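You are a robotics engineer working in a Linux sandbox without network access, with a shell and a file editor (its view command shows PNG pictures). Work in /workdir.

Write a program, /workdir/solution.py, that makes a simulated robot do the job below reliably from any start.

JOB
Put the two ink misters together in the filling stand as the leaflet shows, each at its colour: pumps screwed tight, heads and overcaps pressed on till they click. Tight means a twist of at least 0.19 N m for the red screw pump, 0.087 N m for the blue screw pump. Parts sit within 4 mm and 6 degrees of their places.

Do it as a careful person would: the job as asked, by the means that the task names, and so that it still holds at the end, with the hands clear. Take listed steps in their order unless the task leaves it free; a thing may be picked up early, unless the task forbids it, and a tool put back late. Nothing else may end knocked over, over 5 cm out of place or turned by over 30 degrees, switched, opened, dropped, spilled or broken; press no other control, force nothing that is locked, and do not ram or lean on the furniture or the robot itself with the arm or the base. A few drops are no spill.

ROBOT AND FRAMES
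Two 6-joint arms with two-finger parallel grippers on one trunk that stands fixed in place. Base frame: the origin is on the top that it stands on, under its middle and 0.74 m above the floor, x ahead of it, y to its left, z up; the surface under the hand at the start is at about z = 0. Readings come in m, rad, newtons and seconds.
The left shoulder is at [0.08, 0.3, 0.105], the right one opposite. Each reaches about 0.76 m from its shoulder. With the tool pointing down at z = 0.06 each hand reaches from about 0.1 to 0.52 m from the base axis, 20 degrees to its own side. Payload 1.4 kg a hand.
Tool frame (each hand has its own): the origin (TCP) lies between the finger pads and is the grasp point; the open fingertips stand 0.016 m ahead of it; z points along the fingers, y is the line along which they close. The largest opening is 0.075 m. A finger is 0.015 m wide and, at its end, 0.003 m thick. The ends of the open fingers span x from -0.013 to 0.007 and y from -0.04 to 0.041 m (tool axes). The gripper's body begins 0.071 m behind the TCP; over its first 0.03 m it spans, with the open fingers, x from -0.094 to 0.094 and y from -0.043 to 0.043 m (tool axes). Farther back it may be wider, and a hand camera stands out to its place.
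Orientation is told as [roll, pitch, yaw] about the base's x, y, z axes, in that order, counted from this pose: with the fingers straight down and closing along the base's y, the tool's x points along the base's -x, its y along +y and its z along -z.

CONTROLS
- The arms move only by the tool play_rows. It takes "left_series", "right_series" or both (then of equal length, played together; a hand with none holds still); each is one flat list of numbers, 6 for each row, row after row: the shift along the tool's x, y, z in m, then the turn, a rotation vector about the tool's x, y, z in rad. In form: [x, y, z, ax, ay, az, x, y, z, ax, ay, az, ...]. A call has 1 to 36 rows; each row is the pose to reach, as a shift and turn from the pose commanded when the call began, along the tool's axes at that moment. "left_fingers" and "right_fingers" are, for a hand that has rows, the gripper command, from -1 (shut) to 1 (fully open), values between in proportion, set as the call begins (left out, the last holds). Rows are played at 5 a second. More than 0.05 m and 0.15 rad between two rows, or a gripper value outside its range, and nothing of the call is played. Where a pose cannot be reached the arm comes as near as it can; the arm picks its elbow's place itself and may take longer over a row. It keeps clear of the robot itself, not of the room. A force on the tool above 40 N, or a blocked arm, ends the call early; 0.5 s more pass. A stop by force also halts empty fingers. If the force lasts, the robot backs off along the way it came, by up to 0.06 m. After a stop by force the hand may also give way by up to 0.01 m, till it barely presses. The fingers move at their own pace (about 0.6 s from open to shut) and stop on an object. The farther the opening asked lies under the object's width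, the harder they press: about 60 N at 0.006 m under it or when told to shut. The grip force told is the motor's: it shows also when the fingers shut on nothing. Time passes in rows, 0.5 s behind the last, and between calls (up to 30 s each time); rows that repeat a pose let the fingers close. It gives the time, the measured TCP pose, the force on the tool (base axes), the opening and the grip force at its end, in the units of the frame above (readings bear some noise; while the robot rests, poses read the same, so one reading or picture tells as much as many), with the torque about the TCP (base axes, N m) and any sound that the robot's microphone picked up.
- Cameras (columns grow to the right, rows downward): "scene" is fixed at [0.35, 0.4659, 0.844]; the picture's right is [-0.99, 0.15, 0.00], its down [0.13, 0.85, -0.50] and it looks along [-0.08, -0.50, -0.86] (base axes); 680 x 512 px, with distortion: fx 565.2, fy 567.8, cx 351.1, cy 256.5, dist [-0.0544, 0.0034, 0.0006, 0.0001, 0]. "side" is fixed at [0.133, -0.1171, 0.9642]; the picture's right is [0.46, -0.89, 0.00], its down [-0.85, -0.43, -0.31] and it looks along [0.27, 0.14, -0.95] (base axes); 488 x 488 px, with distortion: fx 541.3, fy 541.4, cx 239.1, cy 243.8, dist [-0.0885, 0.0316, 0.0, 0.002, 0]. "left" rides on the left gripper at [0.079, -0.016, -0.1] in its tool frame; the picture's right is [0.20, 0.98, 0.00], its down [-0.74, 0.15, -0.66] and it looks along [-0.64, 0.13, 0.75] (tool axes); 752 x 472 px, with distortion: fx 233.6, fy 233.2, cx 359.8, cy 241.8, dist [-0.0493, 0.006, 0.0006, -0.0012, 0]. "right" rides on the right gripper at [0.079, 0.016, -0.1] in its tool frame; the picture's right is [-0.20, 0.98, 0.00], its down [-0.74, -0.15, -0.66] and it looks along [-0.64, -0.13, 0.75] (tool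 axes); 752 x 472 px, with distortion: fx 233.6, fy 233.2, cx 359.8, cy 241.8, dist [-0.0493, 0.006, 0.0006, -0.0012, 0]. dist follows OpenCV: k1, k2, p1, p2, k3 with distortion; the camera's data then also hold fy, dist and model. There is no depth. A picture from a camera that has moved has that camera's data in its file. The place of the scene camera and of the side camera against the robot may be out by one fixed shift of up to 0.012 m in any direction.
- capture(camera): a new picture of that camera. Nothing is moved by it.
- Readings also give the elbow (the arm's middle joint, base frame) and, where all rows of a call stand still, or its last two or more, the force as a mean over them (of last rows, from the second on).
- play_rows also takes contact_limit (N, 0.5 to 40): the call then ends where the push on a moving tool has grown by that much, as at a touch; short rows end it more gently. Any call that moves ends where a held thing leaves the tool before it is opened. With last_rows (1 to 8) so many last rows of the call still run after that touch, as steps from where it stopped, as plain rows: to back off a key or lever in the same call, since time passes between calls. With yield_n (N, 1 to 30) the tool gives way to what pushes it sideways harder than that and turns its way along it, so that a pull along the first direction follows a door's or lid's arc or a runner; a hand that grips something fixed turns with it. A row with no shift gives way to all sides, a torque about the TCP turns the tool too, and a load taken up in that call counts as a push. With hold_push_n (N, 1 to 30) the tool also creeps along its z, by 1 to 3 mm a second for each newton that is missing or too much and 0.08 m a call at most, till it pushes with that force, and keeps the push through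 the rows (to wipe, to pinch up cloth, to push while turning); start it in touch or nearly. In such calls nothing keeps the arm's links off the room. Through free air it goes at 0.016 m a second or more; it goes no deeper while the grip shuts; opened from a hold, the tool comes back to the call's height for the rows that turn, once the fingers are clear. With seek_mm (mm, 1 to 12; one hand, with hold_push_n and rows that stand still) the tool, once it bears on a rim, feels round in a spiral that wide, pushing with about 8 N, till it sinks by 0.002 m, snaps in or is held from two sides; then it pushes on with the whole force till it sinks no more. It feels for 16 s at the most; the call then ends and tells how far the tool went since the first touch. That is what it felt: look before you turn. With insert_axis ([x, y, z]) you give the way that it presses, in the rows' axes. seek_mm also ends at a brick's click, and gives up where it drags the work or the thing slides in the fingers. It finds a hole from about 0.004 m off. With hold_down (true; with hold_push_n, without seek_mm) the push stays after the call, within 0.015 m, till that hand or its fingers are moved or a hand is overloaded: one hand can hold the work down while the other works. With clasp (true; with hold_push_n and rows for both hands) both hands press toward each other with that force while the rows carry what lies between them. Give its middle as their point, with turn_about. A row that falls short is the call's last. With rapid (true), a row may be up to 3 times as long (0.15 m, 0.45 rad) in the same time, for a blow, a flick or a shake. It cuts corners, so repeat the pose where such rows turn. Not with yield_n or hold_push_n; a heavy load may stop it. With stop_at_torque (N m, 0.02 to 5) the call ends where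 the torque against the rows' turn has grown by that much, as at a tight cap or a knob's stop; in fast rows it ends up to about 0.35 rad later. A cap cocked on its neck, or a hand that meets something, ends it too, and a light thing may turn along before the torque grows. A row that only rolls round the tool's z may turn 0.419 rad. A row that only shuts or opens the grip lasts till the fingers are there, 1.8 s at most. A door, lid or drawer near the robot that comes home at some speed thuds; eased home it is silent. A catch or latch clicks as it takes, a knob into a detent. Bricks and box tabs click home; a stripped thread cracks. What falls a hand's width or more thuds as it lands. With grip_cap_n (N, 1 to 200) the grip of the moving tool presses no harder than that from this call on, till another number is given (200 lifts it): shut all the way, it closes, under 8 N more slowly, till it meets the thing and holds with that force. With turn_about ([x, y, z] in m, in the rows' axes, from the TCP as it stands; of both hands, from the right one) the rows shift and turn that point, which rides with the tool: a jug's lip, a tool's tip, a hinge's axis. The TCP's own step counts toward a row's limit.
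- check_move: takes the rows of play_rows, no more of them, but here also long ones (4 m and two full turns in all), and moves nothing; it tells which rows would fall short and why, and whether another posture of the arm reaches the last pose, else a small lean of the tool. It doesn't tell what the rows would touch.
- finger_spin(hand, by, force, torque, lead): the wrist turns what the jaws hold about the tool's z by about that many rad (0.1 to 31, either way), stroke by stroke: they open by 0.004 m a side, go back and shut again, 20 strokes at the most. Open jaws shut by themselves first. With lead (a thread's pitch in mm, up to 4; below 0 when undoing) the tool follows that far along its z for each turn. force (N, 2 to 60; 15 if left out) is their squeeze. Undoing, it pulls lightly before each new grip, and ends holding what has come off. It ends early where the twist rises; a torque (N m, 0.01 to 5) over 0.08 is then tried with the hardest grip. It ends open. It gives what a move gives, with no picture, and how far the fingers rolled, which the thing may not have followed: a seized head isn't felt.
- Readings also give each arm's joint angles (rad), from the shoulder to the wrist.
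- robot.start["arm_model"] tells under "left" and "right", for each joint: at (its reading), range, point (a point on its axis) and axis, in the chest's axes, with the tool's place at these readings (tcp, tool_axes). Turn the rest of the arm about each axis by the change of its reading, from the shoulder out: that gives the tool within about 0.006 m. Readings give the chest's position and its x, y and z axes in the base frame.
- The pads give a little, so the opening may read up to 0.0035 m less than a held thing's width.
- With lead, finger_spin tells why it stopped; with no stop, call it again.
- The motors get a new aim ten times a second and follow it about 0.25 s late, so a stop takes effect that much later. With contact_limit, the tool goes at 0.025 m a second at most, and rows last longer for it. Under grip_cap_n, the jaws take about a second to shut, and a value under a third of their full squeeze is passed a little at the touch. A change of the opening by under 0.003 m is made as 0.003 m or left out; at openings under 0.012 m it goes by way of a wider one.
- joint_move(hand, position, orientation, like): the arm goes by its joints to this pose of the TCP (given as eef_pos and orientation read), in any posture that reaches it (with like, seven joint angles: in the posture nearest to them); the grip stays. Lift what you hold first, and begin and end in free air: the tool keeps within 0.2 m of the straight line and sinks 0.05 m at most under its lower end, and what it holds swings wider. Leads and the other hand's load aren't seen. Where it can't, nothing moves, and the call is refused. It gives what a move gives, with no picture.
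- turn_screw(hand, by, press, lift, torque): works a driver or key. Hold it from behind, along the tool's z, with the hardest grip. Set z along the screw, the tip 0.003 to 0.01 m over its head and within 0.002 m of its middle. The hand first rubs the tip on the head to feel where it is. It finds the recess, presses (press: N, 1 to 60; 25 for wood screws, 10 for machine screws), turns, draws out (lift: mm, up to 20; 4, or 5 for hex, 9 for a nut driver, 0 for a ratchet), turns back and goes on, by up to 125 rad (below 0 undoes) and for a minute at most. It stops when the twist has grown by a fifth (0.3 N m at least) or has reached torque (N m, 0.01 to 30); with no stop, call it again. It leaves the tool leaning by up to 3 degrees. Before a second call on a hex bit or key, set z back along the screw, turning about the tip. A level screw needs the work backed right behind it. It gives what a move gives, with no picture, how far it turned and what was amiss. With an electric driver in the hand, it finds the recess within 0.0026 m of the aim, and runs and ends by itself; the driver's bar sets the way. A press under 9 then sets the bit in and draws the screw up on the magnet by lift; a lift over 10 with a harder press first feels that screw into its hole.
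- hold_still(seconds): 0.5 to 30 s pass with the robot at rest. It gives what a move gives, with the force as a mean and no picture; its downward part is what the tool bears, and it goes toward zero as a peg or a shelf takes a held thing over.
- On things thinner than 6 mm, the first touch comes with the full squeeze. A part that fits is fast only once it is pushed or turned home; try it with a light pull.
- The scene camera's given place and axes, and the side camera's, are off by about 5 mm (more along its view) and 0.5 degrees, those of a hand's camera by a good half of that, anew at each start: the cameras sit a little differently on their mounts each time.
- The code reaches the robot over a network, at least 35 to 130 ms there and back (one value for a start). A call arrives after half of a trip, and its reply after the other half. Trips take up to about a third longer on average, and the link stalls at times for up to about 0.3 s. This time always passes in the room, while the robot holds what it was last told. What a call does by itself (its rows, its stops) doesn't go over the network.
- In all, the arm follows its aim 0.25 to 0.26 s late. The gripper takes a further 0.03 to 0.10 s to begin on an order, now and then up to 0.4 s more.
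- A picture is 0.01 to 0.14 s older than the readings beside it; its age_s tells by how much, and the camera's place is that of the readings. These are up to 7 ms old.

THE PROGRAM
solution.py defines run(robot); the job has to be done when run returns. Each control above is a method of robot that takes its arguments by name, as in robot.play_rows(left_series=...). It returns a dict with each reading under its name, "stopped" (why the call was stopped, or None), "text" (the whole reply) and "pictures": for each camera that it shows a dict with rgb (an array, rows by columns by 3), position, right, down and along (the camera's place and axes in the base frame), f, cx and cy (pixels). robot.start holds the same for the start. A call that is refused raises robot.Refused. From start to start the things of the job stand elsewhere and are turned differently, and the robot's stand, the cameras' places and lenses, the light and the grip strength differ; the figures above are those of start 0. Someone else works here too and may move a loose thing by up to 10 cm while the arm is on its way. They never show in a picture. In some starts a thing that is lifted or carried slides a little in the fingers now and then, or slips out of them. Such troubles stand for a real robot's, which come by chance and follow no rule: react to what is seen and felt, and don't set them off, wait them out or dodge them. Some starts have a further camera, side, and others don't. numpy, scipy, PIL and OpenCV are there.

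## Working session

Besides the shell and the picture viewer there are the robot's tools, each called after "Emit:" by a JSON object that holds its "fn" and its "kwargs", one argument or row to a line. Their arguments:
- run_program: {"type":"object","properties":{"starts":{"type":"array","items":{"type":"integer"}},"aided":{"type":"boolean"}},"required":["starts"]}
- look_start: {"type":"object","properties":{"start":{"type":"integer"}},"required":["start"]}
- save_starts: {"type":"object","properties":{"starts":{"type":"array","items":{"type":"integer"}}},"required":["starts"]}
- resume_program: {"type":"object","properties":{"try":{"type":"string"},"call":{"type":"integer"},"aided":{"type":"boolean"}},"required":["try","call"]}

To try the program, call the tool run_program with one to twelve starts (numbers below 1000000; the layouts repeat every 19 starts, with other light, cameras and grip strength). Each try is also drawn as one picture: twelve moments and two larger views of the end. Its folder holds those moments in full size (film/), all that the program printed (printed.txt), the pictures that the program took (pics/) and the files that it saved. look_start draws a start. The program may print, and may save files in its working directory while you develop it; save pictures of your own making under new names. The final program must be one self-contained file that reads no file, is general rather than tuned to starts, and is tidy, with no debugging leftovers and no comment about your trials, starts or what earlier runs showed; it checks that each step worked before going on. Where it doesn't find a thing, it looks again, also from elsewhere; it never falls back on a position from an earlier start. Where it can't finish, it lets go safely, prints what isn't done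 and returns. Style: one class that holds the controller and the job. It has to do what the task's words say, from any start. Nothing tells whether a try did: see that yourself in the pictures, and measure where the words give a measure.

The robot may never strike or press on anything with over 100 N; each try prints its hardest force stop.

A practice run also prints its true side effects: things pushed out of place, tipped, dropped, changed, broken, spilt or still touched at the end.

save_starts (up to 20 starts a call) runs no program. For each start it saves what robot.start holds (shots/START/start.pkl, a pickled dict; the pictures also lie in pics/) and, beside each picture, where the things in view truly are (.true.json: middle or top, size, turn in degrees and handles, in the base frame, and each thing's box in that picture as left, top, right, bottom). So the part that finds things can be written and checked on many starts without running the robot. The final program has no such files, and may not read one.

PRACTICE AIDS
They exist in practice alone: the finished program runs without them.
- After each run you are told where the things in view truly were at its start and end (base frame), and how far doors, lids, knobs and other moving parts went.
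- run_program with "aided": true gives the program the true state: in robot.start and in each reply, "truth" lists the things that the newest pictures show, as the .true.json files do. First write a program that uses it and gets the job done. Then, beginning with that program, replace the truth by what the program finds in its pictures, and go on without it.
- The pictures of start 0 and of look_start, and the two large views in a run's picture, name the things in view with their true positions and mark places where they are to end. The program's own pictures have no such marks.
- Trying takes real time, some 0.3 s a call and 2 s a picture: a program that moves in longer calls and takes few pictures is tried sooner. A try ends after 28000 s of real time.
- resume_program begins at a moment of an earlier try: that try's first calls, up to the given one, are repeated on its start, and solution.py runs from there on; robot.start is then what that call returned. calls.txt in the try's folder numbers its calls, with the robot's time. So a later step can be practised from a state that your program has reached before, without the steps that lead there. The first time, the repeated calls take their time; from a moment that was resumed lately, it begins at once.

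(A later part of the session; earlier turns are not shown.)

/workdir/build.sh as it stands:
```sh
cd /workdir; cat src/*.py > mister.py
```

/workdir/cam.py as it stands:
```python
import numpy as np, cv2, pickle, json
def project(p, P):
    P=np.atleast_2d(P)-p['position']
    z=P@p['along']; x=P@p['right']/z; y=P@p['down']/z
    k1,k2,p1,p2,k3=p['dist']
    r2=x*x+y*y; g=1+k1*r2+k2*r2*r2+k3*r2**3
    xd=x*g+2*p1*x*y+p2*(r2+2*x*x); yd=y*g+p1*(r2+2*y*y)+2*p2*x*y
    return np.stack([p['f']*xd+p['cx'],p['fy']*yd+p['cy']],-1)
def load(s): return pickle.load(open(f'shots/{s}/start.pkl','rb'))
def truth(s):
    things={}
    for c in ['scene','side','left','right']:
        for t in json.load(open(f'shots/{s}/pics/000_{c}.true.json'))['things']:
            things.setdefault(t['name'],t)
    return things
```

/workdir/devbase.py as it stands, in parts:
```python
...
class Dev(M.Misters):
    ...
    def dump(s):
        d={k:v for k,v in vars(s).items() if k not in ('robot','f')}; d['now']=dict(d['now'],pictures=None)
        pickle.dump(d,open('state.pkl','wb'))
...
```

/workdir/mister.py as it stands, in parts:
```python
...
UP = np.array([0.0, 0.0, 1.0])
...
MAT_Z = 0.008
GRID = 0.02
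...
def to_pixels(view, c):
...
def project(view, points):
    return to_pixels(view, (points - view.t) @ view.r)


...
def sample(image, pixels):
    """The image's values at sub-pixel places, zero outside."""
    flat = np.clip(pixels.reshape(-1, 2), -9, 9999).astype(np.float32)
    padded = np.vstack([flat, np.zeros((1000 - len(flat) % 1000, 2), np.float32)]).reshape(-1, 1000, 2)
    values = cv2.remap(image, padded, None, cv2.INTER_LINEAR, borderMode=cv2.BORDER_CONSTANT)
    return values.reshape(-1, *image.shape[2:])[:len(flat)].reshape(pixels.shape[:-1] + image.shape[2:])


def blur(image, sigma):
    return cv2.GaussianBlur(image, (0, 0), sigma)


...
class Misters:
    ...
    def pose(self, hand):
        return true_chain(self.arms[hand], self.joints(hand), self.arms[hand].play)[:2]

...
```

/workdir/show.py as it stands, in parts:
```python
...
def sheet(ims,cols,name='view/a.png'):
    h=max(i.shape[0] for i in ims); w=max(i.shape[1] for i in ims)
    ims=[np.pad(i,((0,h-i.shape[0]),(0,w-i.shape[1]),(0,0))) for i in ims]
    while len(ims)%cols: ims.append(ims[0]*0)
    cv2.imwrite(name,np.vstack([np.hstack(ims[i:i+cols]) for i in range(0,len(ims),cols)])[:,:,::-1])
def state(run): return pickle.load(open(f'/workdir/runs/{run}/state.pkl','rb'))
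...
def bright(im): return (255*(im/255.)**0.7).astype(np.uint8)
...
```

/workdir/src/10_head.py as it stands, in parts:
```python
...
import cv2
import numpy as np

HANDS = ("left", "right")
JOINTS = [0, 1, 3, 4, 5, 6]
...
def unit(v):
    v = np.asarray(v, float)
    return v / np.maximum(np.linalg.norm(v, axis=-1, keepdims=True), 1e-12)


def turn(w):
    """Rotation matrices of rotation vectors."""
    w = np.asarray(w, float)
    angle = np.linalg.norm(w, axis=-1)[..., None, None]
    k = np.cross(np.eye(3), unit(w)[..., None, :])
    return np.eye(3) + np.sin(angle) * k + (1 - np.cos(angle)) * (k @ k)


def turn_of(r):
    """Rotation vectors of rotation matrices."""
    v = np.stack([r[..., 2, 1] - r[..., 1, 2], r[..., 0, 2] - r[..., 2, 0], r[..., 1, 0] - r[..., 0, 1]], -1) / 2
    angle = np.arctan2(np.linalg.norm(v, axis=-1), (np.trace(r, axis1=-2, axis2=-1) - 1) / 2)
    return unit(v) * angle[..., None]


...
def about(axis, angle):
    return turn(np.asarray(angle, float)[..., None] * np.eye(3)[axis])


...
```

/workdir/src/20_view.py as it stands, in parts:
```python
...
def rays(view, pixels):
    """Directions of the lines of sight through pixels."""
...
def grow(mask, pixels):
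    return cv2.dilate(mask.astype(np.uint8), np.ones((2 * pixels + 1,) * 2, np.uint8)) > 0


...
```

```bash
cd /workdir && cat > src/30_shapes.py <<'EOF'
# ---------------------------------------------------------------- shapes (given in mm)

def convex(points, tint=None):
    points = np.asarray(points, float) / 1000
    centre = (points.min(0) + points.max(0)) / 2
    return Record(points=points, planes=np.unique(ConvexHull(points).equations.round(7), axis=0), centre=centre,
                  radius=np.linalg.norm(points - centre, axis=1).max(), tint=tint)


def lathe(tint, *profile, x=0):
    angles = np.arange(24) * np.pi / 12
    return convex([(x + r * np.cos(a), r * np.sin(a), h) for h, r in profile for a in angles], tint)


def block(tint, xs, ys, zs):
    return convex([(x, y, z) for x in xs for y in ys for z in zs], tint)


def finger(*sections):
    """A piece of a finger from sections of (z, far edge, thickness); its pad is the plane y = 0."""
    return convex([(x, y, z) for z, far, thick in sections for x in (7, far) for y in (0, thick)])


SHAPES = {
    "bottle": [lathe("ink", (0, 17), (32, 17)), lathe(None, (32, 17), (58, 17)),
               lathe("ink", (58, 17), (64, 17), (70, 15), (74, 10)), lathe("ink", (74, 9.3), (86, 9.3))],
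    "pump": [lathe("ink", (0, 13.5), (14, 13.5)), lathe("ink", (14, 9.5), (22, 9.5)),
             lathe(None, (22, 4), (30, 2)), lathe(None, (-63, 2), (0, 4))],
    "head": [lathe("ink", (0, 7), (13, 7))],
    "cap": [lathe("ink", (0, 13), (30, 13), (31, 12))],
    "stand": [block("wood", (-85, 85), (-40, 40), (0, 30)), block("red", (-63, -27), (-35, -19), (30, 30.3)),
              block("blue", (27, 63), (-35, -19), (30, 30.3))],
    "rack": [block(None, (-75, 75), (-35, 35), (0, 6)), block(None, (-75, 75), (-20, 20), (68, 74)),
             block(None, (-75, -67), (-20, 20), (6, 68)), block(None, (67, 75), (-20, 20), (6, 68))],
    "finger": [finger((16, -7, 3), (0, -20, 8), (-20, -42, 16), (-40, -62, 28)),
               finger((-40, -62, 28), (-55, -94, 38), (-70, -94, 38))],
    "hand": [block(None, (-94, 7), (-45, 45), (-93, -66)), lathe(None, (-190, 31), (-93, 31), x=-44),
             block(None, (-15, 80), (-22, 22), (-128, -112)), block(None, (82, 100), (-32, 32), (-135, -101))],
}
FINGER_SIDES = (np.eye(3), np.diag([1.0, -1.0, 1.0]))


def make_thing(kind, colour=None, t=None, r=None):
    return Record(kind=kind, colour=colour, pieces=SHAPES[kind], t=t, r=r)


def gripper_things(p, r, opening):
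    return [make_thing("hand", None, p, r)] + [make_thing("finger", None, p + r @ side[1] * opening / 2, r @ side)
                                               for side in FINGER_SIDES]


def tint_of(thing, piece):
    return thing.colour if piece.tint == "ink" else piece.tint


def cast(things, origin, directions):
    """For each line of sight: how far it runs, and the piece and the tint that it meets."""
    depth = np.full(len(directions), np.inf)
    pieces, tints = np.zeros(len(directions), int), np.full(len(directions), "", "U4")
    for thing in things:
        o, d = (origin - thing.t) @ thing.r, directions @ thing.r
        for piece in thing.pieces:
            way = piece.centre - o
            near = np.flatnonzero(way @ way - np.maximum(d @ way, 0) ** 2 < piece.radius ** 2)
            if len(near):
                rate = d[near] @ piece.planes[:, :3].T
                reach = -(piece.planes @ np.r_[o, 1]) / np.where(np.abs(rate) < 1e-9, 1e-9, rate)
                enter = np.where(rate < 0, reach, 0).max(1)
                hit = (enter < np.minimum(np.where(rate >= 0, reach, 9).min(1), depth[near])) & (enter > 0)
                near = near[hit]
                depth[near], pieces[near], tints[near] = enter[hit], id(piece), tint_of(thing, piece) or ""
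    return depth, pieces, tints


def clearance(things, points, enough=0.03):
    """How far (at least) each point is from the things, up to enough."""
    flat = points.reshape(-1, 3)
    gaps = np.full(len(flat), enough)
    for thing in things:
        corners = np.vstack([piece.points for piece in thing.pieces]) @ thing.r.T + thing.t
        near = np.flatnonzero(((flat > corners.min(0) - enough) & (flat < corners.max(0) + enough)).all(1))
        local = (flat[near] - thing.t) @ thing.r
        for piece in thing.pieces:
            close = ((local > piece.points.min(0) - enough) & (local < piece.points.max(0) + enough)).all(1)
            gap = (local[close] @ piece.planes[:, :3].T + piece.planes[:, 3]).max(1)
            gaps[near[close]] = np.minimum(gaps[near[close]], gap)
    return gaps.reshape(points.shape[:-1])


EOF
cat > src/40_seeing.py <<'EOF'
# ---------------------------------------------------------------- finding things by their outlines

TINTS = {"red": np.float32([0.55, -1, 0.45]), "blue": np.float32([0, -1, 1]), "wood": np.float32([0.35, 0.3, -0.65])}


def tinge(rgb, tint):
    """How strongly colours show a tint; above 0.2 they are of it."""
    return rgb @ TINTS[tint] / (rgb.mean(-1) + 12)


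def outline(view, thing, others):
    """Points on the thing's visible colour edges (in its own frame), their outward normals and their tints."""
    eye, found = (view.t - thing.t) @ thing.r, []
    for piece in thing.pieces:
        c = (piece.points - eye) @ thing.r.T @ view.r
        if piece.tint is None or c[:, 2].min() < 0.015:
            continue
        flat = c[:, :2] / c[:, 2:] * view.lens[0, 0]
        ring = cv2.convexHull(flat.astype(np.float32), returnPoints=False)[:, 0]
        ring = np.r_[ring, ring[0]]
        sides = np.diff(flat[ring], axis=0)
        marks = np.r_[0, np.cumsum(np.linalg.norm(sides, axis=1))]
        wanted = np.arange(0.5, marks[-1], max(2.0, marks[-1] / 60))
        points = np.stack([np.interp(wanted, marks, piece.points[ring, i]) for i in range(3)], 1)
        outward = unit(sides[np.searchsorted(marks, wanted) - 1])[:, ::-1] * [1, -1]
        found += [(points, outward, np.full(len(points), id(piece)), np.full(len(points), tint_of(thing, piece)))]
    if not found:
        return None
    points, outward, pieces, tints = map(np.concatenate, zip(*found))
    c = (points - eye) @ thing.r.T @ view.r
    pixels, pixel = to_pixels(view, c), np.c_[outward, 0 * c[:, 0]] * c[:, 2:] / view.lens[0, 0]
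    good = ((pixels > 6) & (pixels < np.array(view.rgb.shape[1::-1]) - 7)).all(1) & (np.abs(c[:, 0]) < 2 * c[:, 2])
    if good.sum() < 6:
        return None
    scene = [thing] + others + view.gripper
    inner, outer = (cast(scene, view.t, unit(c + k * pixel) @ view.r.T) for k in (-1.0, 3.0))
    good &= (inner[1] == pieces) & (outer[2] != tints) & (outer[0] > np.linalg.norm(c, axis=1) - 0.012)
    normals = unit(to_pixels(view, c + pixel[:, [1, 0, 2]] * [1, -1, 0]) - pixels)[:, ::-1] * [-1, 1]
    return Record(view=view, points=points[good], normals=normals[good], tints=tints[good]) if good.sum() >= 6 else None


def find_edges(edge, pixels, reach):
    """How far along each normal (pixels) the tint ends; NaN where it doesn't."""
    offsets = np.arange(-reach - 2.5, reach + 2.6, 0.5)
    rgb = sample(edge.view.smooth, pixels[:, None] + edge.normals[:, None] * offsets[:, None]).astype(np.float32)
    signal = np.einsum("nkc,nc->nk", rgb, np.array([TINTS[tint] for tint in edge.tints]))
    share = signal / (rgb.mean(-1) + 12)
    drop = signal[:, 3:-7] + signal[:, 4:-6] - signal[:, 6:-4] - signal[:, 7:-3]
    crossing = (share[:, 1:-9] > 0.2) & (share[:, 9:-1] < 0.55 * share[:, 1:-9])
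    k = (drop * crossing / (1 + (offsets[5:-5] / reach) ** 2)).argmax(1)
    near = np.clip(k[:, None] + np.arange(-3, 4), 0, drop.shape[1] - 1)
    weights = np.take_along_axis(drop, near, 1)
    weights = np.maximum(weights - 0.5 * weights.max(1, keepdims=True), 1e-9)
    return np.where(crossing.any(1), (offsets[5:-5][near] * weights).sum(1) / weights.sum(1), np.nan)


def fit_thing(thing, views, others, doubt, reaches=(5, 3, 2)):
    """A copy of the thing with its outline drawn onto the edges in the views. doubt is the covariance of its pose."""
    fit, stiffness = Record(**vars(thing)), np.linalg.inv(doubt)
    fit.tallies = {}
    for k, reach in enumerate(reaches):
        if k % 2 == 0:
            edges = [edge for edge in (outline(view, fit, others) for view in views) if edge]
        for edge in edges:
            pixels = project(edge.view, edge.points @ fit.r.T + fit.t)
            edge.target = (pixels * edge.normals).sum(1) + find_edges(edge, pixels, reach)
        for _ in range(2):
            information, pull = stiffness.copy(), -stiffness @ np.r_[fit.t - thing.t, turn_of(fit.r @ thing.r.T)]
            for edge in edges:
                view, lever = edge.view, edge.points @ fit.r.T
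                along = (project(view, lever + fit.t + 1e-5 * np.eye(4, 3)[:, None]) * edge.normals).sum(-1)
                slope, miss = (along[:3] - along[3]).T / 1e-5, np.nan_to_num(edge.target - along[3], nan=99)
                j = np.c_[slope, np.cross(lever, slope), edge.normals, np.ones(len(miss))]
                weights = 2 / (1 + (1.5 * miss / reach) ** 2) ** 2
                h, g = j.T @ (j * weights[:, None]), j.T @ (weights * miss)
                own = h[:6, 6:] @ np.linalg.inv(h[6:, 6:] + np.diag([view.blurred ** -2] * 2 + [10.0]))
                information += h[:6, :6] - own @ h[6:, :6]
                pull += g[:6] - own @ g[6:]
                fit.tallies[view.number] = np.array([(np.abs(miss) < 1.0 + view.blurred).sum(), len(miss)])
            step = np.linalg.solve(information, pull)
            fit.t, fit.r = fit.t + step[:3], turn(step[3:]) @ fit.r
    fit.hits, fit.expected = sum(fit.tallies.values(), np.zeros(2))
    fit.support = fit.hits / (fit.expected + 4)
    return fit


EOF
python3 - <<'EOF'
import re
s=open('/workdir/src/10_head.py').read()
s=s.replace("import numpy as np\n","import numpy as np\nfrom scipy.spatial import ConvexHull\n")
open('/workdir/src/10_head.py','w').write(s)
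EOF
sh build.sh; cat > pv.py <<'EOF'
from show import *
from mister import *
import cam,time
np.set_printoptions(precision=2,suppress=True,linewidth=200)
RUNS={0:'006_start0',11:'006_start11',12:'006_start12',**{k:f'023_start{k}' for k in range(1,9)}}
def tool_in(arm,view):
    e=arm.errors; r=view.r@(turn(e[33:])@view.shot.mount_r).T
    return view.t-r@(view.shot.mount_t+e[30:33]),r
def prep(s,V):
    for i,v in enumerate(V):
        v.number=i; v.smooth=blur(v.rgb,0.7); v.blurred=0.5 if v.gauged else 3
        v.gripper=gripper_things(*tool_in(s['arms'][v.camera],v),v.opening)
    return V
def draw(v,things,k=1,im=None):
    im=cv2.resize(bright(v.rgb),None,fx=k,fy=k,interpolation=cv2.INTER_CUBIC) if im is None else im
    for th in things:
        for pc in th.pieces:
            c=(pc.points@th.r.T+th.t-v.t)@v.r
            if c[:,2].min()<0.01: continue
            ring=cv2.convexHull((c[:,:2]/c[:,2:]).astype(np.float32),returnPoints=False)[:,0]; c=c[np.r_[ring,ring[0]]]
            c=np.vstack([a+(b-a)*np.linspace(0,1,8)[:,None] for a,b in zip(c,c[1:])])
            if np.abs(c[:,:2]/c[:,2:]).max()>4: continue
            cv2.polylines(im,[(((to_pixels(v,c)+.5)*k-.5)*8).astype(np.int32)],False,(255,255,0) if th.kind not in('finger','hand') else (0,255,0),1,cv2.LINE_AA,3)
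    return im
def true_things(T,W=(0,0,0)):
    out={}
    for n,t in T.items():
        kind={'stand':'stand','bottle':'bottle','pump':'pump','head':'head','overcap':'cap','rack':'rack'}.get(n.split()[-1])
        if not kind: continue
        c=np.array(t['centre'])+W; r=about(2,np.radians(t['yaw']))@about(1,np.radians(t['tilt']))
        mid={'stand':15,'bottle':43,'pump':-16.5,'head':6.5,'cap':15.5,'rack':37}[kind]/1000
        col=n.split()[0] if kind not in('stand','rack') else None
        out[(kind,col)]=make_thing(kind,col,c-r[:,2]*mid,r)
    return out
EOF
python3 - <<'EOF'
import sys; sys.path.insert(0,'/workdir')
from pv import *
for k,run in RUNS.items():
    s=state(run); print(k,''.join('x' if v.gauged else '.' for v in s['views']),[s['arms'][h].errors[:3]*1000 for h in HANDS])
s=state(RUNS[0]); V=prep(s,s['views']); T=true_things(cam.truth(0),[-0.005,0,0])
sheet([draw(V[i],list(T.values())+V[i].gripper,1.3) for i in (0,3,9,10)],2)
EOF
```

```text
0 xxxxxxxxxxxxxxxx [array([-7.66,  1.63, -3.63]), array([ 8.64,  5.12, -5.59])]
11 xxxxxxxxxxxxxxxx [array([ 7.84, 10.46, -2.97]), array([-9.52,  9.78, -2.22])]
12 xxxxx.xxxxxxxxxx [array([-2.25,  9.34, -3.57]), array([ 0.13, -9.12, -3.67])]
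1 xxxxxxxxxxxxxxxx [array([ 3.6 , -8.74, -4.06]), array([  4.57, -11.65,  -3.31])]
2 xxxxxxxxxxxxxxxx [array([10.52,  0.34, -3.02]), array([-3.32,  0.65, -2.03])]
3 xxxxxxxxxxxxxxxx [array([-3.35,  1.27, -1.86]), array([-2.33, -0.06, -2.49])]
4 xxxxxxxxxxxxxxxx [array([-0.97, -0.8 , -1.69]), array([12.08,  0.13, -3.86])]
5 xxxx.xxxxxxxxxxx [array([-10.31,   7.88,  -1.26]), array([  3.29, -12.51,  -3.73])]
6 xxxxxxx.x.xxxxxx [array([-14.59,  -1.76,  -2.6 ]), array([21.82, -0.54, -1.34])]
7 xxxxxxxxxxxxxxxx [array([ 9.01, -0.92, -4.39]), array([-6.05,  0.19, -3.24])]
8 xxxxxxxxxxxxxxxx [array([ 2.41,  4.6 , -2.83]), array([21.5 ,  6.07, -2.93])]
```

View /workdir/view/a.png

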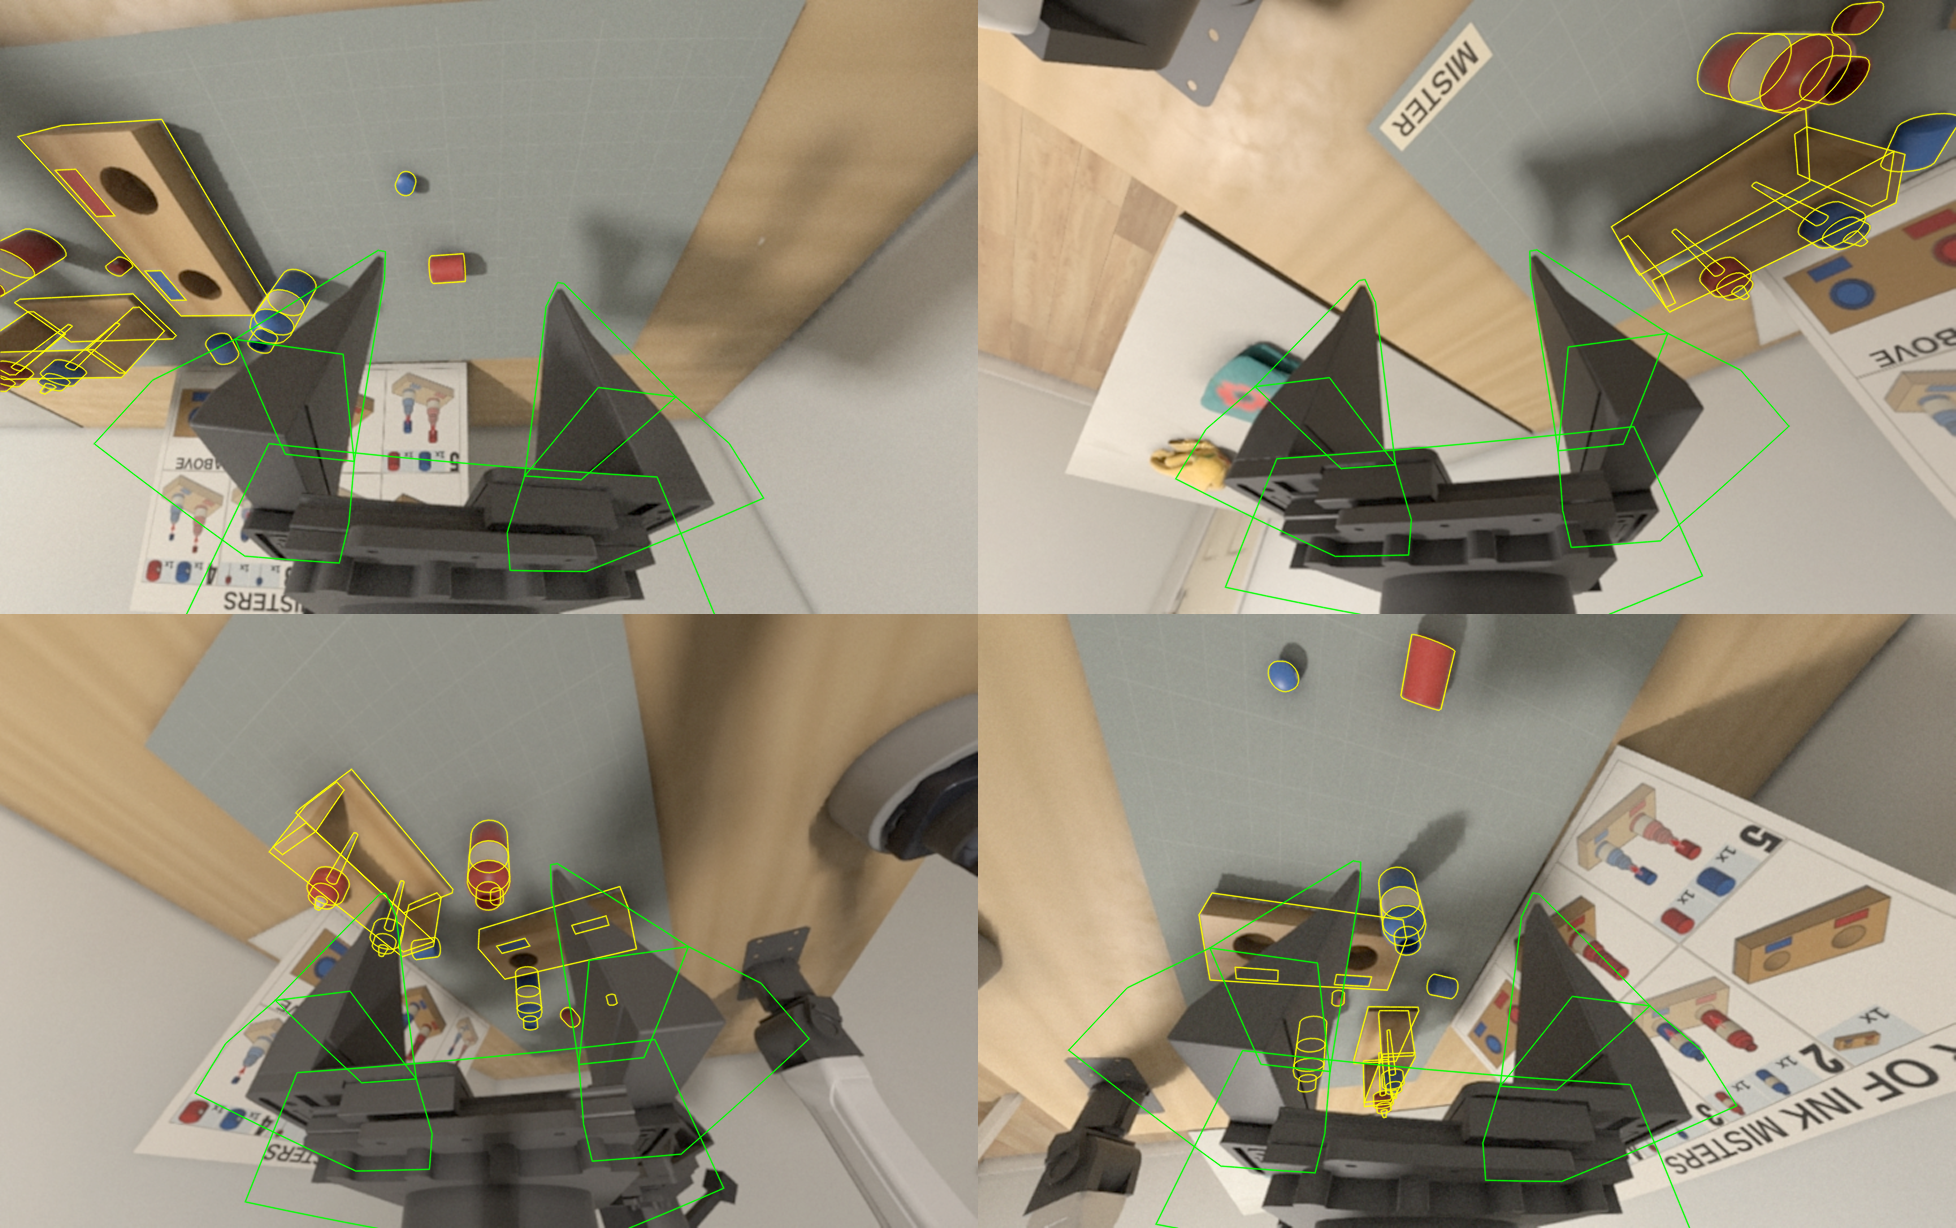

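```bash
cd /workdir && python3 - <<'EOF'
s=open('src/30_shapes.py').read()
s=s.replace('''    centre = (points.min(0) + points.max(0)) / 2
    return Record(points=points, planes=np.unique(ConvexHull(points).equations.round(7), axis=0), centre=centre,
                  radius=np.linalg.norm(points - centre, axis=1).max(), tint=tint)
''','''    hull, centre = ConvexHull(points), (points.min(0) + points.max(0)) / 2
    return Record(points=points, planes=np.unique(hull.equations.round(7), axis=0), centre=centre, tint=tint,
                  radius=np.linalg.norm(points - centre, axis=1).max(), girth=np.sqrt(hull.area / 4 / np.pi))
''')
s=s.replace('''FINGER_SIDES =''','''# How a thing can rest: the tilt of its axis, the height of its origin, and how many turns about the vertical to try.
RESTS = {"bottle": ((0, 0, 1), (np.pi / 2, 0.017, 16)), "pump": ((0, 0, 1), (1.45, 0.0135, 12)),
         "head": ((0, 0, 1), (np.pi / 2, 0.007, 5)), "cap": ((0, 0, 1), (np.pi / 2, 0.013, 5)), "stand": ((0, 0, 60),)}
FINGER_SIDES =''')
open('src/30_shapes.py','w').write(s)
EOF
cat >> src/40_seeing.py <<'EOF'
def resting_doubt(thing, shift=0.006):
    """The covariance of a resting thing's pose."""
    loose = 8 if thing.kind == "pump" else 1
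    upright = abs(thing.r[2, 2]) > 0.7 and thing.kind != "stand"
    return np.diag([shift, shift, 0.0004] + [0.004 * loose] * 2 + [0.01 if upright else 40 * shift]) ** 2


def blobs(view, tint, known):
    """Directions and angular radii of the patches of a tint that the known things don't explain."""
    mask = tinge(view.smooth.astype(np.float32), tint) > 0.2
    pixels = np.argwhere(mask)[:, ::-1]
    explained = np.zeros_like(mask)
    explained[mask] = cast(known, view.t, rays(view, pixels))[2] == tint
    _, _, stats, centres = cv2.connectedComponentsWithStats((mask & ~grow(explained, 2)).astype(np.uint8))
    big = np.flatnonzero(stats[1:, 4] >= 12) + 1
    directions = rays(view, centres[big])
    return directions, np.sqrt(stats[big, 4] / np.pi * (directions @ view.r[:, 2]) ** 3) / view.lens[0, 0]


def guesses(thing, views, known, floors, count=14):
    """Resting poses of the thing that the most views agree on. floors tells whether a place has a floor there."""
    pieces = [piece for piece in thing.pieces if piece.tint in ("ink", "red", "blue")]
    seen = {}
    for tint in {tint_of(thing, piece) for piece in pieces}:
        found = [blobs(view, tint, known) for view in views]
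        owners = np.repeat(np.arange(len(views)), [len(sizes) for _, sizes in found])
        seen[tint] = (np.array([view.t for view in views])[owners], *map(np.concatenate, zip(*found)), owners)
    ts, rs = [], []
    for tilt, height, turns in RESTS[thing.kind]:
        for r in about(2, np.arange(turns) * 2 * np.pi / turns) @ about(1, tilt):
            for piece in pieces[:1] + pieces[2:3]:
                eyes, directions = seen[tint_of(thing, piece)][:2]
                for z, is_floor in floors(thing, tilt):
                    rise = z + height + r[2] @ piece.centre - eyes[:, 2:]
                    centres = eyes + directions * rise / np.minimum(directions[:, 2:], -1e-3)
                    ts.append(centres[is_floor(centres)] - r @ piece.centre)
                    rs += [r] * len(ts[-1])
    if not rs:
        return []
    ts, rs = np.concatenate(ts), np.array(rs)
    votes = np.zeros(len(ts))
    for piece in pieces:
        eyes, directions, sizes, owners = seen[tint_of(thing, piece)]
        for owner in set(owners):
            ways = ts + rs @ piece.centre - eyes[owners == owner][0]
            far = np.linalg.norm(ways, axis=1, keepdims=True)
            aside = (far ** 2 - (ways @ directions[owners == owner].T) ** 2) / (0.002 + 0.4 * piece.girth) ** 2
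            votes += np.exp(-aside - (np.log(sizes[owners == owner] * far / piece.girth + 0.1) / 0.4) ** 2).max(1)
    chosen = []
    while len(chosen) < count and votes.max() > 0.02:
        k = votes.argmax()
        chosen.append(make_thing(thing.kind, thing.colour, ts[k], rs[k]))
        votes[(np.linalg.norm(ts - ts[k], axis=1) < 0.008) & (np.abs(rs - rs[k]).max((1, 2)) < 0.2)] = 0
    return chosen


def best_views(thing, views, others, count):
    edges = [edge for edge in (outline(view, thing, others) for view in views) if edge]
    edges.sort(key=lambda edge: -len(edge.points) / np.linalg.norm(edge.view.t - thing.t) / edge.view.blurred)
    return [edge.view for edge in edges[:count]]


def search(thing, views, known, floors):
    """The thing at the resting pose whose outline the views show best, or None."""
    best = None
    for guess in guesses(thing, views, known, floors):
        if best and best.support > 0.88:
            break
        fit = fit_thing(guess, best_views(guess, views, known, 5), known, resting_doubt(guess), (8, 6, 4, 3))
        if fit.support > 0.4:
            fit = fit_thing(fit, best_views(fit, views, known, 8), known, resting_doubt(fit))
            best = fit if not best or fit.support > best.support else best
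    return best
EOF
sh build.sh; cat > t1.py <<'EOF'
from pv import *
import sys
def floors(thing,tilt):
    inside=lambda p:(p[:,0]>0.1)&(p[:,0]<0.53)&(np.abs(p[:,1])<0.5)
    return [(0.082 if thing.kind=='pump' and tilt==0 else MAT_Z,inside)]
for k in map(int,sys.argv[1:]):
    s=state(RUNS[k]); V=prep(s,s['views']); T=true_things(cam.truth(k))
    t0=time.time()
    st=[search(make_thing('stand'),[v for v in V if v.camera==h and v.gauged],[],floors) for h in HANDS]
    d=st[0].t-st[1].t; sh=np.round(d/GRID)*GRID
    for v in V:
        if v.camera=='right': v.t=v.t+sh
    prep(s,V); V=[v for v in V if v.gauged]
    print(k,'link',d*1000,'%.2f %.2f'%(st[0].support,st[1].support),'%.1fs'%(time.time()-t0))
    known=[]
    for key in [('stand',None)]+[(a,c) for a in('bottle','pump','cap','head') for c in('red','blue')]:
        t0=time.time(); f=search(make_thing(*key),V,known,floors)
        if f is None: print('   ',key,'NONE'); continue
        mid=f.pieces[0].centre; e=f.t+f.r@mid-T[key].t-T[key].r@mid
        if key[0]=='stand': W=e*[1,1,0]
        print('   ',key,'%.2f %d'%(f.support,f.expected),(e-W)*1000,'tilt %.0f'%np.degrees(np.arccos(min(1,f.r[2,2]))),'ax %.0f'%np.degrees(np.arccos(np.clip(f.r[:,0 if key[0]=='stand' else 2]@T[key].r[:,0 if key[0]=='stand' else 2],-1,1))),'%.1fs'%(time.time()-t0))
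        known.append(f)
        if key==('pump','blue'):
            a,b=known[-2:]; d=b.t-a.t; known.append(make_thing('rack',None,(a.t+b.t)/2*[1,1,0]+MAT_Z*UP,about(2,np.arctan2(d[1],d[0]))))
    pickle.dump((V,known),open(f'/tmp/found{k}.pkl','wb'))
EOF
python3 t1.py 0 1 4
```

```text
0 link [ 0.27 -3.   -1.31] 0.88 0.83 2.1s
    ('stand', None) 0.83 944 [ 0.    0.   -0.03] tilt 0 ax 1 1.4s
    ('bottle', 'red') NONE
    ('bottle', 'blue') 0.89 615 [ 1.85 -1.47 -0.53] tilt 3 ax 3 0.3s
    ('pump', 'red') 0.95 345 [-0.23  0.69 -0.32] tilt 1 ax 1 0.5s
    ('pump', 'blue') 0.90 272 [-0.6   0.75 -0.31] tilt 1 ax 1 0.3s
    ('cap', 'red') 0.98 382 [-0.39  0.85 -0.29] tilt 90 ax 179 0.3s
    ('cap', 'blue') 0.95 202 [0.09 0.11 0.09] tilt 90 ax 179 0.3s
    ('head', 'red') 0.67 183 [-0.64  0.54 -0.66] tilt 0 ax 0 1.1s
    ('head', 'blue') 0.97 245 [-0.41  0.47 -0.57] tilt 0 ax 0 0.3s
1 link [-1.96 -7.83  1.78] 0.88 0.87 1.7s
    ('stand', None) 0.82 858 [ 0.    0.   -0.05] tilt 1 ax 0 1.2s
    ('bottle', 'red') NONE
    ('bottle', 'blue') 0.93 479 [ 0.73 -0.43 -0.28] tilt 1 ax 1 0.3s
    ('pump', 'red') 0.94 365 [-0.41  0.4  -0.38] tilt 1 ax 1 0.2s
    ('pump', 'blue') 0.93 314 [-0.56  0.24 -0.3 ] tilt 1 ax 1 0.2s
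    ('cap', 'red') 0.99 422 [-0.49  0.64 -0.07] tilt 90 ax 0 0.3s
    ('cap', 'blue') 0.93 247 [-0.69  0.1   0.12] tilt 90 ax 179 0.2s
    ('head', 'red') 0.97 227 [-0.51  0.44 -0.53] tilt 0 ax 0 0.6s
    ('head', 'blue') 0.91 198 [-0.76 -0.22 -0.03] tilt 90 ax 90 0.2s
4 link [-0.97 -4.6   1.01] 0.89 0.91 1.1s
    ('stand', None) 0.88 1105 [ 0.    0.   -0.26] tilt 1 ax 0 1.1s
    ('bottle', 'red') 0.82 599 [0.77 1.15 0.13] tilt 1 ax 1 1.0s
    ('bottle', 'blue') 0.90 573 [-0.87  0.58  0.21] tilt 1 ax 1 0.3s
    ('pump', 'red') 0.96 332 [-0.28  0.84 -0.09] tilt 1 ax 1 0.3s
    ('pump', 'blue') 0.93 340 [-0.42  1.03 -0.32] tilt 1 ax 1 0.3s
    ('cap', 'red') 0.98 387 [ 0.1   0.81 -0.3 ] tilt 90 ax 63 0.2s
    ('cap', 'blue') 0.94 258 [-0.33  0.73  0.31] tilt 90 ax 44 0.3s
    ('head', 'red') 0.90 227 [ 0.01  0.45 -0.32] tilt 90 ax 90 0.3s
    ('head', 'blue') 0.96 234 [-0.38  0.69 -0.45] tilt 0 ax 0 0.6s
```

```bash
cd /workdir && cat >> pv.py <<'EOF'
def crop(v,th,others,size=240,mm=None,reach=3):
    P=np.vstack([pc.points for pc in th.pieces if pc.tint])@th.r.T+th.t; uv=project(v,P); c=(uv.min(0)+uv.max(0))/2; half=np.ptp(uv,axis=0).max()/2*1.25+5
    k=size/2/half; A=np.array([[k,0,size/2-k*c[0]],[0,k,size/2-k*c[1]]]); im=bright(cv2.warpAffine(v.rgb,A,(size,size),flags=cv2.INTER_CUBIC))
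    e=outline(v,th,others)
    if e:
        px=project(v,e.points@th.r.T+th.t); d=find_edges(e,px,reach)
        for p,n,x in zip(px,e.normals,d):
            a=tuple((p*k+A[:,2]).round().astype(int).tolist()); cv2.circle(im,a,1,(255,255,0) if x==x else (255,0,255),-1)
            if x==x: cv2.circle(im,tuple(((p+n*x)*k+A[:,2]).round().astype(int).tolist()),1,(0,255,0),-1)
    return tag(im,v.number)
EOF
python3 - <<'EOF'
import sys; sys.path.insert(0,'/workdir')
from pv import *
V,K=pickle.load(open('/tmp/found1.pkl','rb'))
for th in K: th.pieces=SHAPES[th.kind]
for v in V:
    for th in v.gripper: th.pieces=SHAPES[th.kind]
sheet([crop(v,K[0],K[1:],480) for v in best_views(K[0],V,K[1:],8)],4)
EOF
```

```text
(no output)
```

View /workdir/view/a.png

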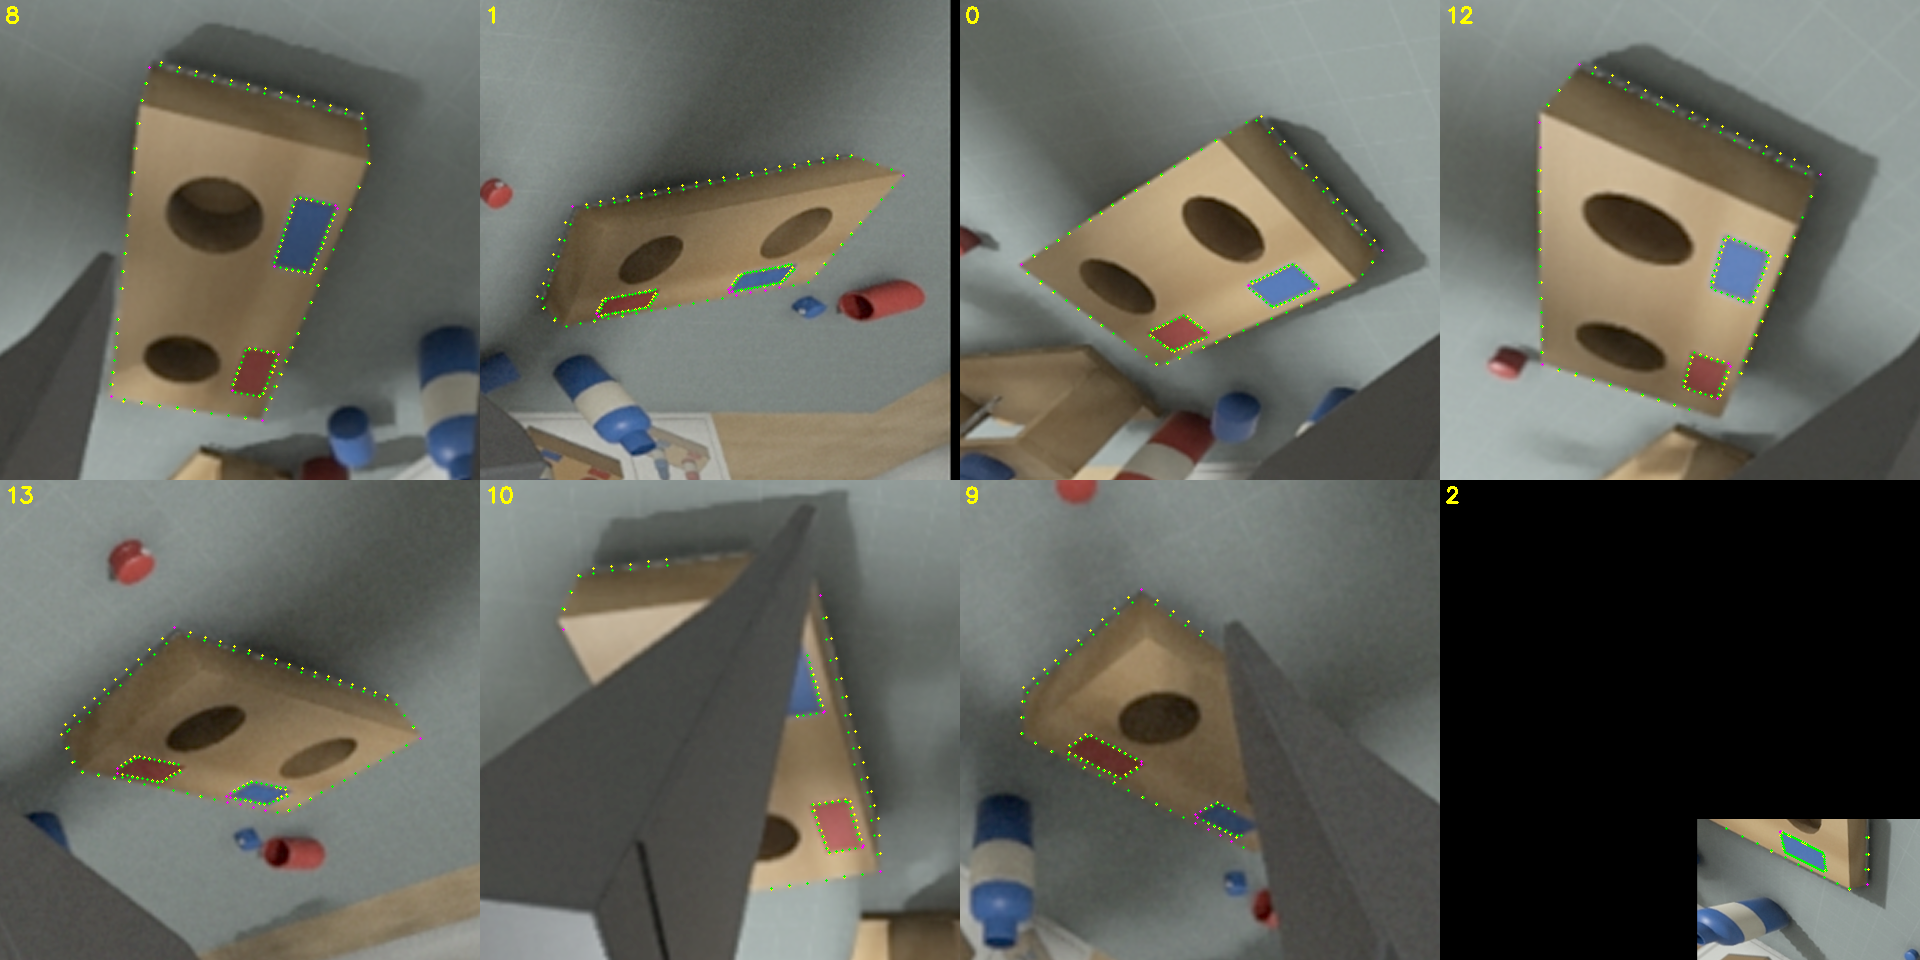

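```bash
cd /workdir && python3 - <<'EOF'
s=open('src/40_seeing.py').read()
s=s.replace('''    loose = 8 if thing.kind == "pump" else 1
''','''    loose = 60 if thing.kind == "pump" else 1
''').replace("[shift, shift, 0.0004] + [0.004 * loose] * 2","[shift, shift, 0.00005 * loose ** 0.5] + [0.0005 * loose] * 2")
s=s.replace("weights = 2 / (1","weights = 1 / (1")
s=s.replace('''                fit.tallies[view.number] =''','''                fit.cost[view.number] = np.minimum(miss ** 2, 2).sum(), len(miss)
                fit.tallies[view.number] =''').replace("    fit.tallies = {}\n","    fit.tallies, fit.cost = {}, {}\n")
open('src/40_seeing.py','w').write(s)
s=open('src/30_shapes.py').read()
s=s.replace('(-40, 40), (0, 30))','(-40, 40), (2, 30))')
open('src/30_shapes.py','w').write(s)
EOF
sh build.sh; python3 t1.py 0 1 2 3 4 5 6 7 8 11 12 > /tmp/o.txt; grep -E "link|NONE" /tmp/o.txt; awk '$3<0.8 && !/link|NONE/' /tmp/o.txt | head -20
```

```text
0 link [-0.13 -1.2  -0.01] 0.91 0.92 0.6s
    ('bottle', 'red') NONE
1 link [-0.69 -2.58  0.01] 0.93 0.90 0.5s
    ('bottle', 'red') NONE
2 link [-0.68 -1.86  0.03] 0.95 0.87 1.1s
3 link [ 0.4  -3.15 -0.01] 0.86 0.94 1.0s
4 link [-0.35 -1.3   0.  ] 0.92 0.93 0.5s
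5 link [-20.37  18.09   0.01] 0.92 0.89 0.4s
6 link [-20.44  -2.32  -0.01] 0.94 0.93 0.4s
    ('bottle', 'red') NONE
7 link [ 0.19 -3.27 -0.02] 0.94 0.93 0.5s
    ('bottle', 'red') NONE
8 link [-0.8  -2.27  0.01] 0.93 0.91 0.5s
    ('bottle', 'red') NONE
11 link [20.08 -1.71  0.01] 0.95 0.97 0.5s
12 link [ 0.15 18.34 -0.03] 0.93 0.94 0.5s
    ('bottle', 'red') NONE
    ('head', 'red') 0.66 183 [-0.49  0.59 -0.51] tilt 0 ax 0 1.1s
    ('bottle', 'blue') 0.75 668 [-0.43  0.03  0.01] tilt 0 ax 0 1.0s
    ('bottle', 'red') 0.73 644 [-0.36 -0.36 -0.  ] tilt 0 ax 0 0.9s
    ('bottle', 'red') 0.74 748 [-0.62  0.13  0.01] tilt 0 ax 0 0.9s
    ('head', 'blue') 0.78 60 [-1.37  0.17 -0.5 ] tilt 0 ax 0 1.0s
```

```bash
cd /workdir && cat >> pv.py <<'EOF'
def found(k):
    V,K=pickle.load(open(f'/tmp/found{k}.pkl','rb'))
    for th in K+[g for v in V for g in v.gripper]: th.pieces=SHAPES[th.kind]
    return V,K
EOF
cat > t2.py <<'EOF'
from pv import *
import sys
D=[found(k) for k in (0,1,2,3,4,5,7,11)]
M={'stand':(lambda p:[block("wood",(-p[0],p[0]),(-p[1],p[1]),(p[2],p[3])),block("red",(-p[5],-p[4]),(p[6],p[7]),(p[3],p[3]+p[8])),block("blue",(p[4],p[5]),(p[6],p[7]),(p[3],p[3]+p[8]))],[85,40,2,30,27,63,-35,-19,.5]),
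'bottle':(lambda p:[lathe("ink",(0,p[0]-p[9]),(p[10],p[0]),(p[1],p[0])),lathe(None,(p[1],p[0]),(p[2],p[0])),lathe("ink",(p[2],p[0]),(p[3],p[0]),(70,p[4]),(p[5],p[6])),lathe("ink",(p[5],p[7]),(p[8],p[7]))],[17,32,58,64,15,74,10,9.3,86,0.5,2]),
'pump':(lambda p:[lathe("ink",(p[5],p[0]),(p[1]-1.5,p[0]),(p[1],p[0]-p[4])),lathe("ink",(p[1],p[2]),(p[3],p[2]))]+SHAPES['pump'][2:],[13.5,14,9.5,22,.5,0]),
'cap':(lambda p:[lathe("ink",(0,p[0]-p[2]),(1,p[0]),(p[1]-1,p[0]),(p[1],p[0]-p[2]))],[13,31,.5]),
'head':(lambda p:[lathe("ink",(p[3],p[0]),(p[1]-2,p[0]),(p[1],p[0]-p[2]))],[7,13,.5,0])}
for kind in sys.argv[1:]:
    f,p=M[kind]; p=np.array(p,float); items=[]
    for V,K in D:
        for th in K:
            if th.kind==kind and (kind!='head' or th.r[2,2]>.9):
                o=[x for x in K if x is not th]; items.append((th,best_views(th,V,o,7),o))
    items=items[:8]
    def cost(p):
        pcs=f(p); c=np.zeros(2)
        for th,vs,o in items:
            th.pieces=pcs; g=fit_thing(th,vs,o,resting_doubt(th),(3,)); c+=np.sum(list(g.cost.values()),0)
        return c[0]/c[1]
    c=cost(p); print(kind,c)
    for step in (.8,.4,.2):
        for i in range(len(p)):
            for sg in (1,-1):
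                moved=0
                while 1:
                    q=p.copy(); q[i]+=sg*step
                    try: c2=cost(q)
                    except Exception: break
                    if c2<c-0.002: p,c,moved=q,c2,1
                    else: break
                if moved: break
        print(p,'%.3f'%c,flush=True)
EOF
(python3 t2.py stand cap head > /tmp/a.txt &  python3 t2.py bottle pump > /tmp/b.txt; wait); cat /tmp/a.txt /tmp/b.txt
```

```text
stand 0.40068850150508406
[ 84.2  39.2   3.6  30.   27.8  63.  -35.  -19.    0.5] 0.259
[ 84.6  39.6   4.4  30.   27.4  62.6 -34.6 -19.    0.5] 0.183
[ 84.6  39.8   4.6  30.   27.4  62.6 -34.6 -19.2   0.5] 0.169
cap 0.3881441347640077
[12.2 30.2  0.5] 0.181
[12.6 30.2  0.9] 0.166
[12.4 30.4  0.9] 0.150
head 0.3228509547546725
[ 7.  13.   0.5  0.8] 0.288
[ 7.  13.   0.5  0.8] 0.288
[ 7.  13.2  0.5  0.8] 0.286
bottle 0.574131226852729
[17.  29.6 57.2 68.  15.8 74.  10.   9.3 86.   2.9  5.2] 0.372
[17.  29.6 57.6 67.6 15.8 74.  10.   9.7 86.   2.9  5.2] 0.346
[17.  29.6 57.6 67.6 15.8 74.  10.   9.7 86.   2.9  5.4] 0.344
pump 0.38441179592017094
[13.5 13.2  9.5 21.2  0.5  0.8] 0.323
[13.5 13.2  9.5 21.2  0.5  0.8] 0.323
[13.5 13.2  9.5 21.2  0.3  0.8] 0.319
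```

```bash
cd /workdir && python3 - <<'EOF'
s=open('src/30_shapes.py').read()
a=s.index('    "bottle": [lathe'); b=s.index('    "rack": [')
s=s[:a]+'''    "bottle": [lathe("ink", (0, 14.5), (5, 17), (30, 17)), lathe(None, (30, 17), (57.5, 17)),
               lathe("ink", (57.5, 17), (67, 17), (70, 15.8), (74, 10)), lathe("ink", (74, 9.7), (86, 9.7))],
    "pump": [lathe("ink", (0.3, 13.5), (13.5, 13.5)), lathe("ink", (13.5, 9.5), (21.5, 9.5)),
             lathe(None, (21.5, 4), (30, 2)), lathe(None, (-63, 2), (0, 4))],
    "head": [lathe("ink", (0.4, 7.2), (11, 7.2), (13.4, 6.6))],
    "cap": [lathe("ink", (0, 12.4), (1, 12.8), (29.6, 12.8), (30.8, 12))],
    "stand": [block("wood", (-85, 85), (-40, 40), (4.3, 30)), block("red", (-63, -27), (-35, -19), (30, 30.5)),
              block("blue", (27, 63), (-35, -19), (30, 30.5))],
'''+s[b:]
open('src/30_shapes.py','w').write(s)
s=open('src/40_seeing.py').read()
s=s.replace("+ find_edges(edge, pixels, reach)","+ find_edges(edge, pixels, reach) + EDGE_BIAS")
s=s.replace("\n\n\ndef tinge","\nEDGE_BIAS = 0.3\n\n\ndef tinge")
open('src/40_seeing.py','w').write(s)
EOF
sh build.sh; python3 - <<'EOF'
import sys; sys.path.insert(0,'/workdir')
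from pv import *
def floors(thing,tilt):
    inside=lambda p:(p[:,0]>0.1)&(p[:,0]<0.53)&(np.abs(p[:,1])<0.5)
    return [(0.082 if thing.kind=='pump' and tilt==0 else MAT_Z,inside)]
V,K=found(1); print(cam.truth(1)['red spray bottle'])
for g in guesses(make_thing('bottle','red'),V,K[:1],floors): print(g.t*1000,g.r[:,2])
V,K=found(4); b=K[2]
sheet([crop(v,b,[x for x in K if x is not b],400) for v in best_views(b,V,K[:2],5)]+[crop(v,K[1],K[2:]+K[:1],400) for v in best_views(K[1],V,K[2:],5)],5)
EOF
```

```text
{'name': 'red spray bottle', 'centre': [0.474, -0.098, 0.051], 'size': [0.035, 0.035, 0.086], 'yaw': 9.0, 'tilt': 0, 'foot_top_z': [0.008, 0.094], 'box': [391, 153, 418, 195]}
[362.33 303.14  25.  ] [-0. -1.  0.]
[331.71 297.05  25.  ] [ 0.38 -0.92  0.  ]
[360.04 237.64   8.  ] [0. 0. 1.]
[364.69 251.47  25.  ] [-0.38 -0.92  0.  ]
[358.95 252.61  25.  ] [-0. -1.  0.]
[353.21 223.76  25.  ] [0.38 0.92 0.  ]
[369.56 248.22  25.  ] [-0.71 -0.71  0.  ]
[353.21 251.47  25.  ] [ 0.38 -0.92  0.  ]
[358.95 222.61  25.  ] [0. 1. 0.]
[348.35 227.01  25.  ] [0.71 0.71 0.  ]
[348.35 248.22  25.  ] [ 0.71 -0.71  0.  ]
[345.09 231.87  25.  ] [0.92 0.38 0.  ]
[364.69 223.76  25.  ] [-0.38  0.92  0.  ]
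[372.81 243.35  25.  ] [-0.92 -0.38  0.  ]
```

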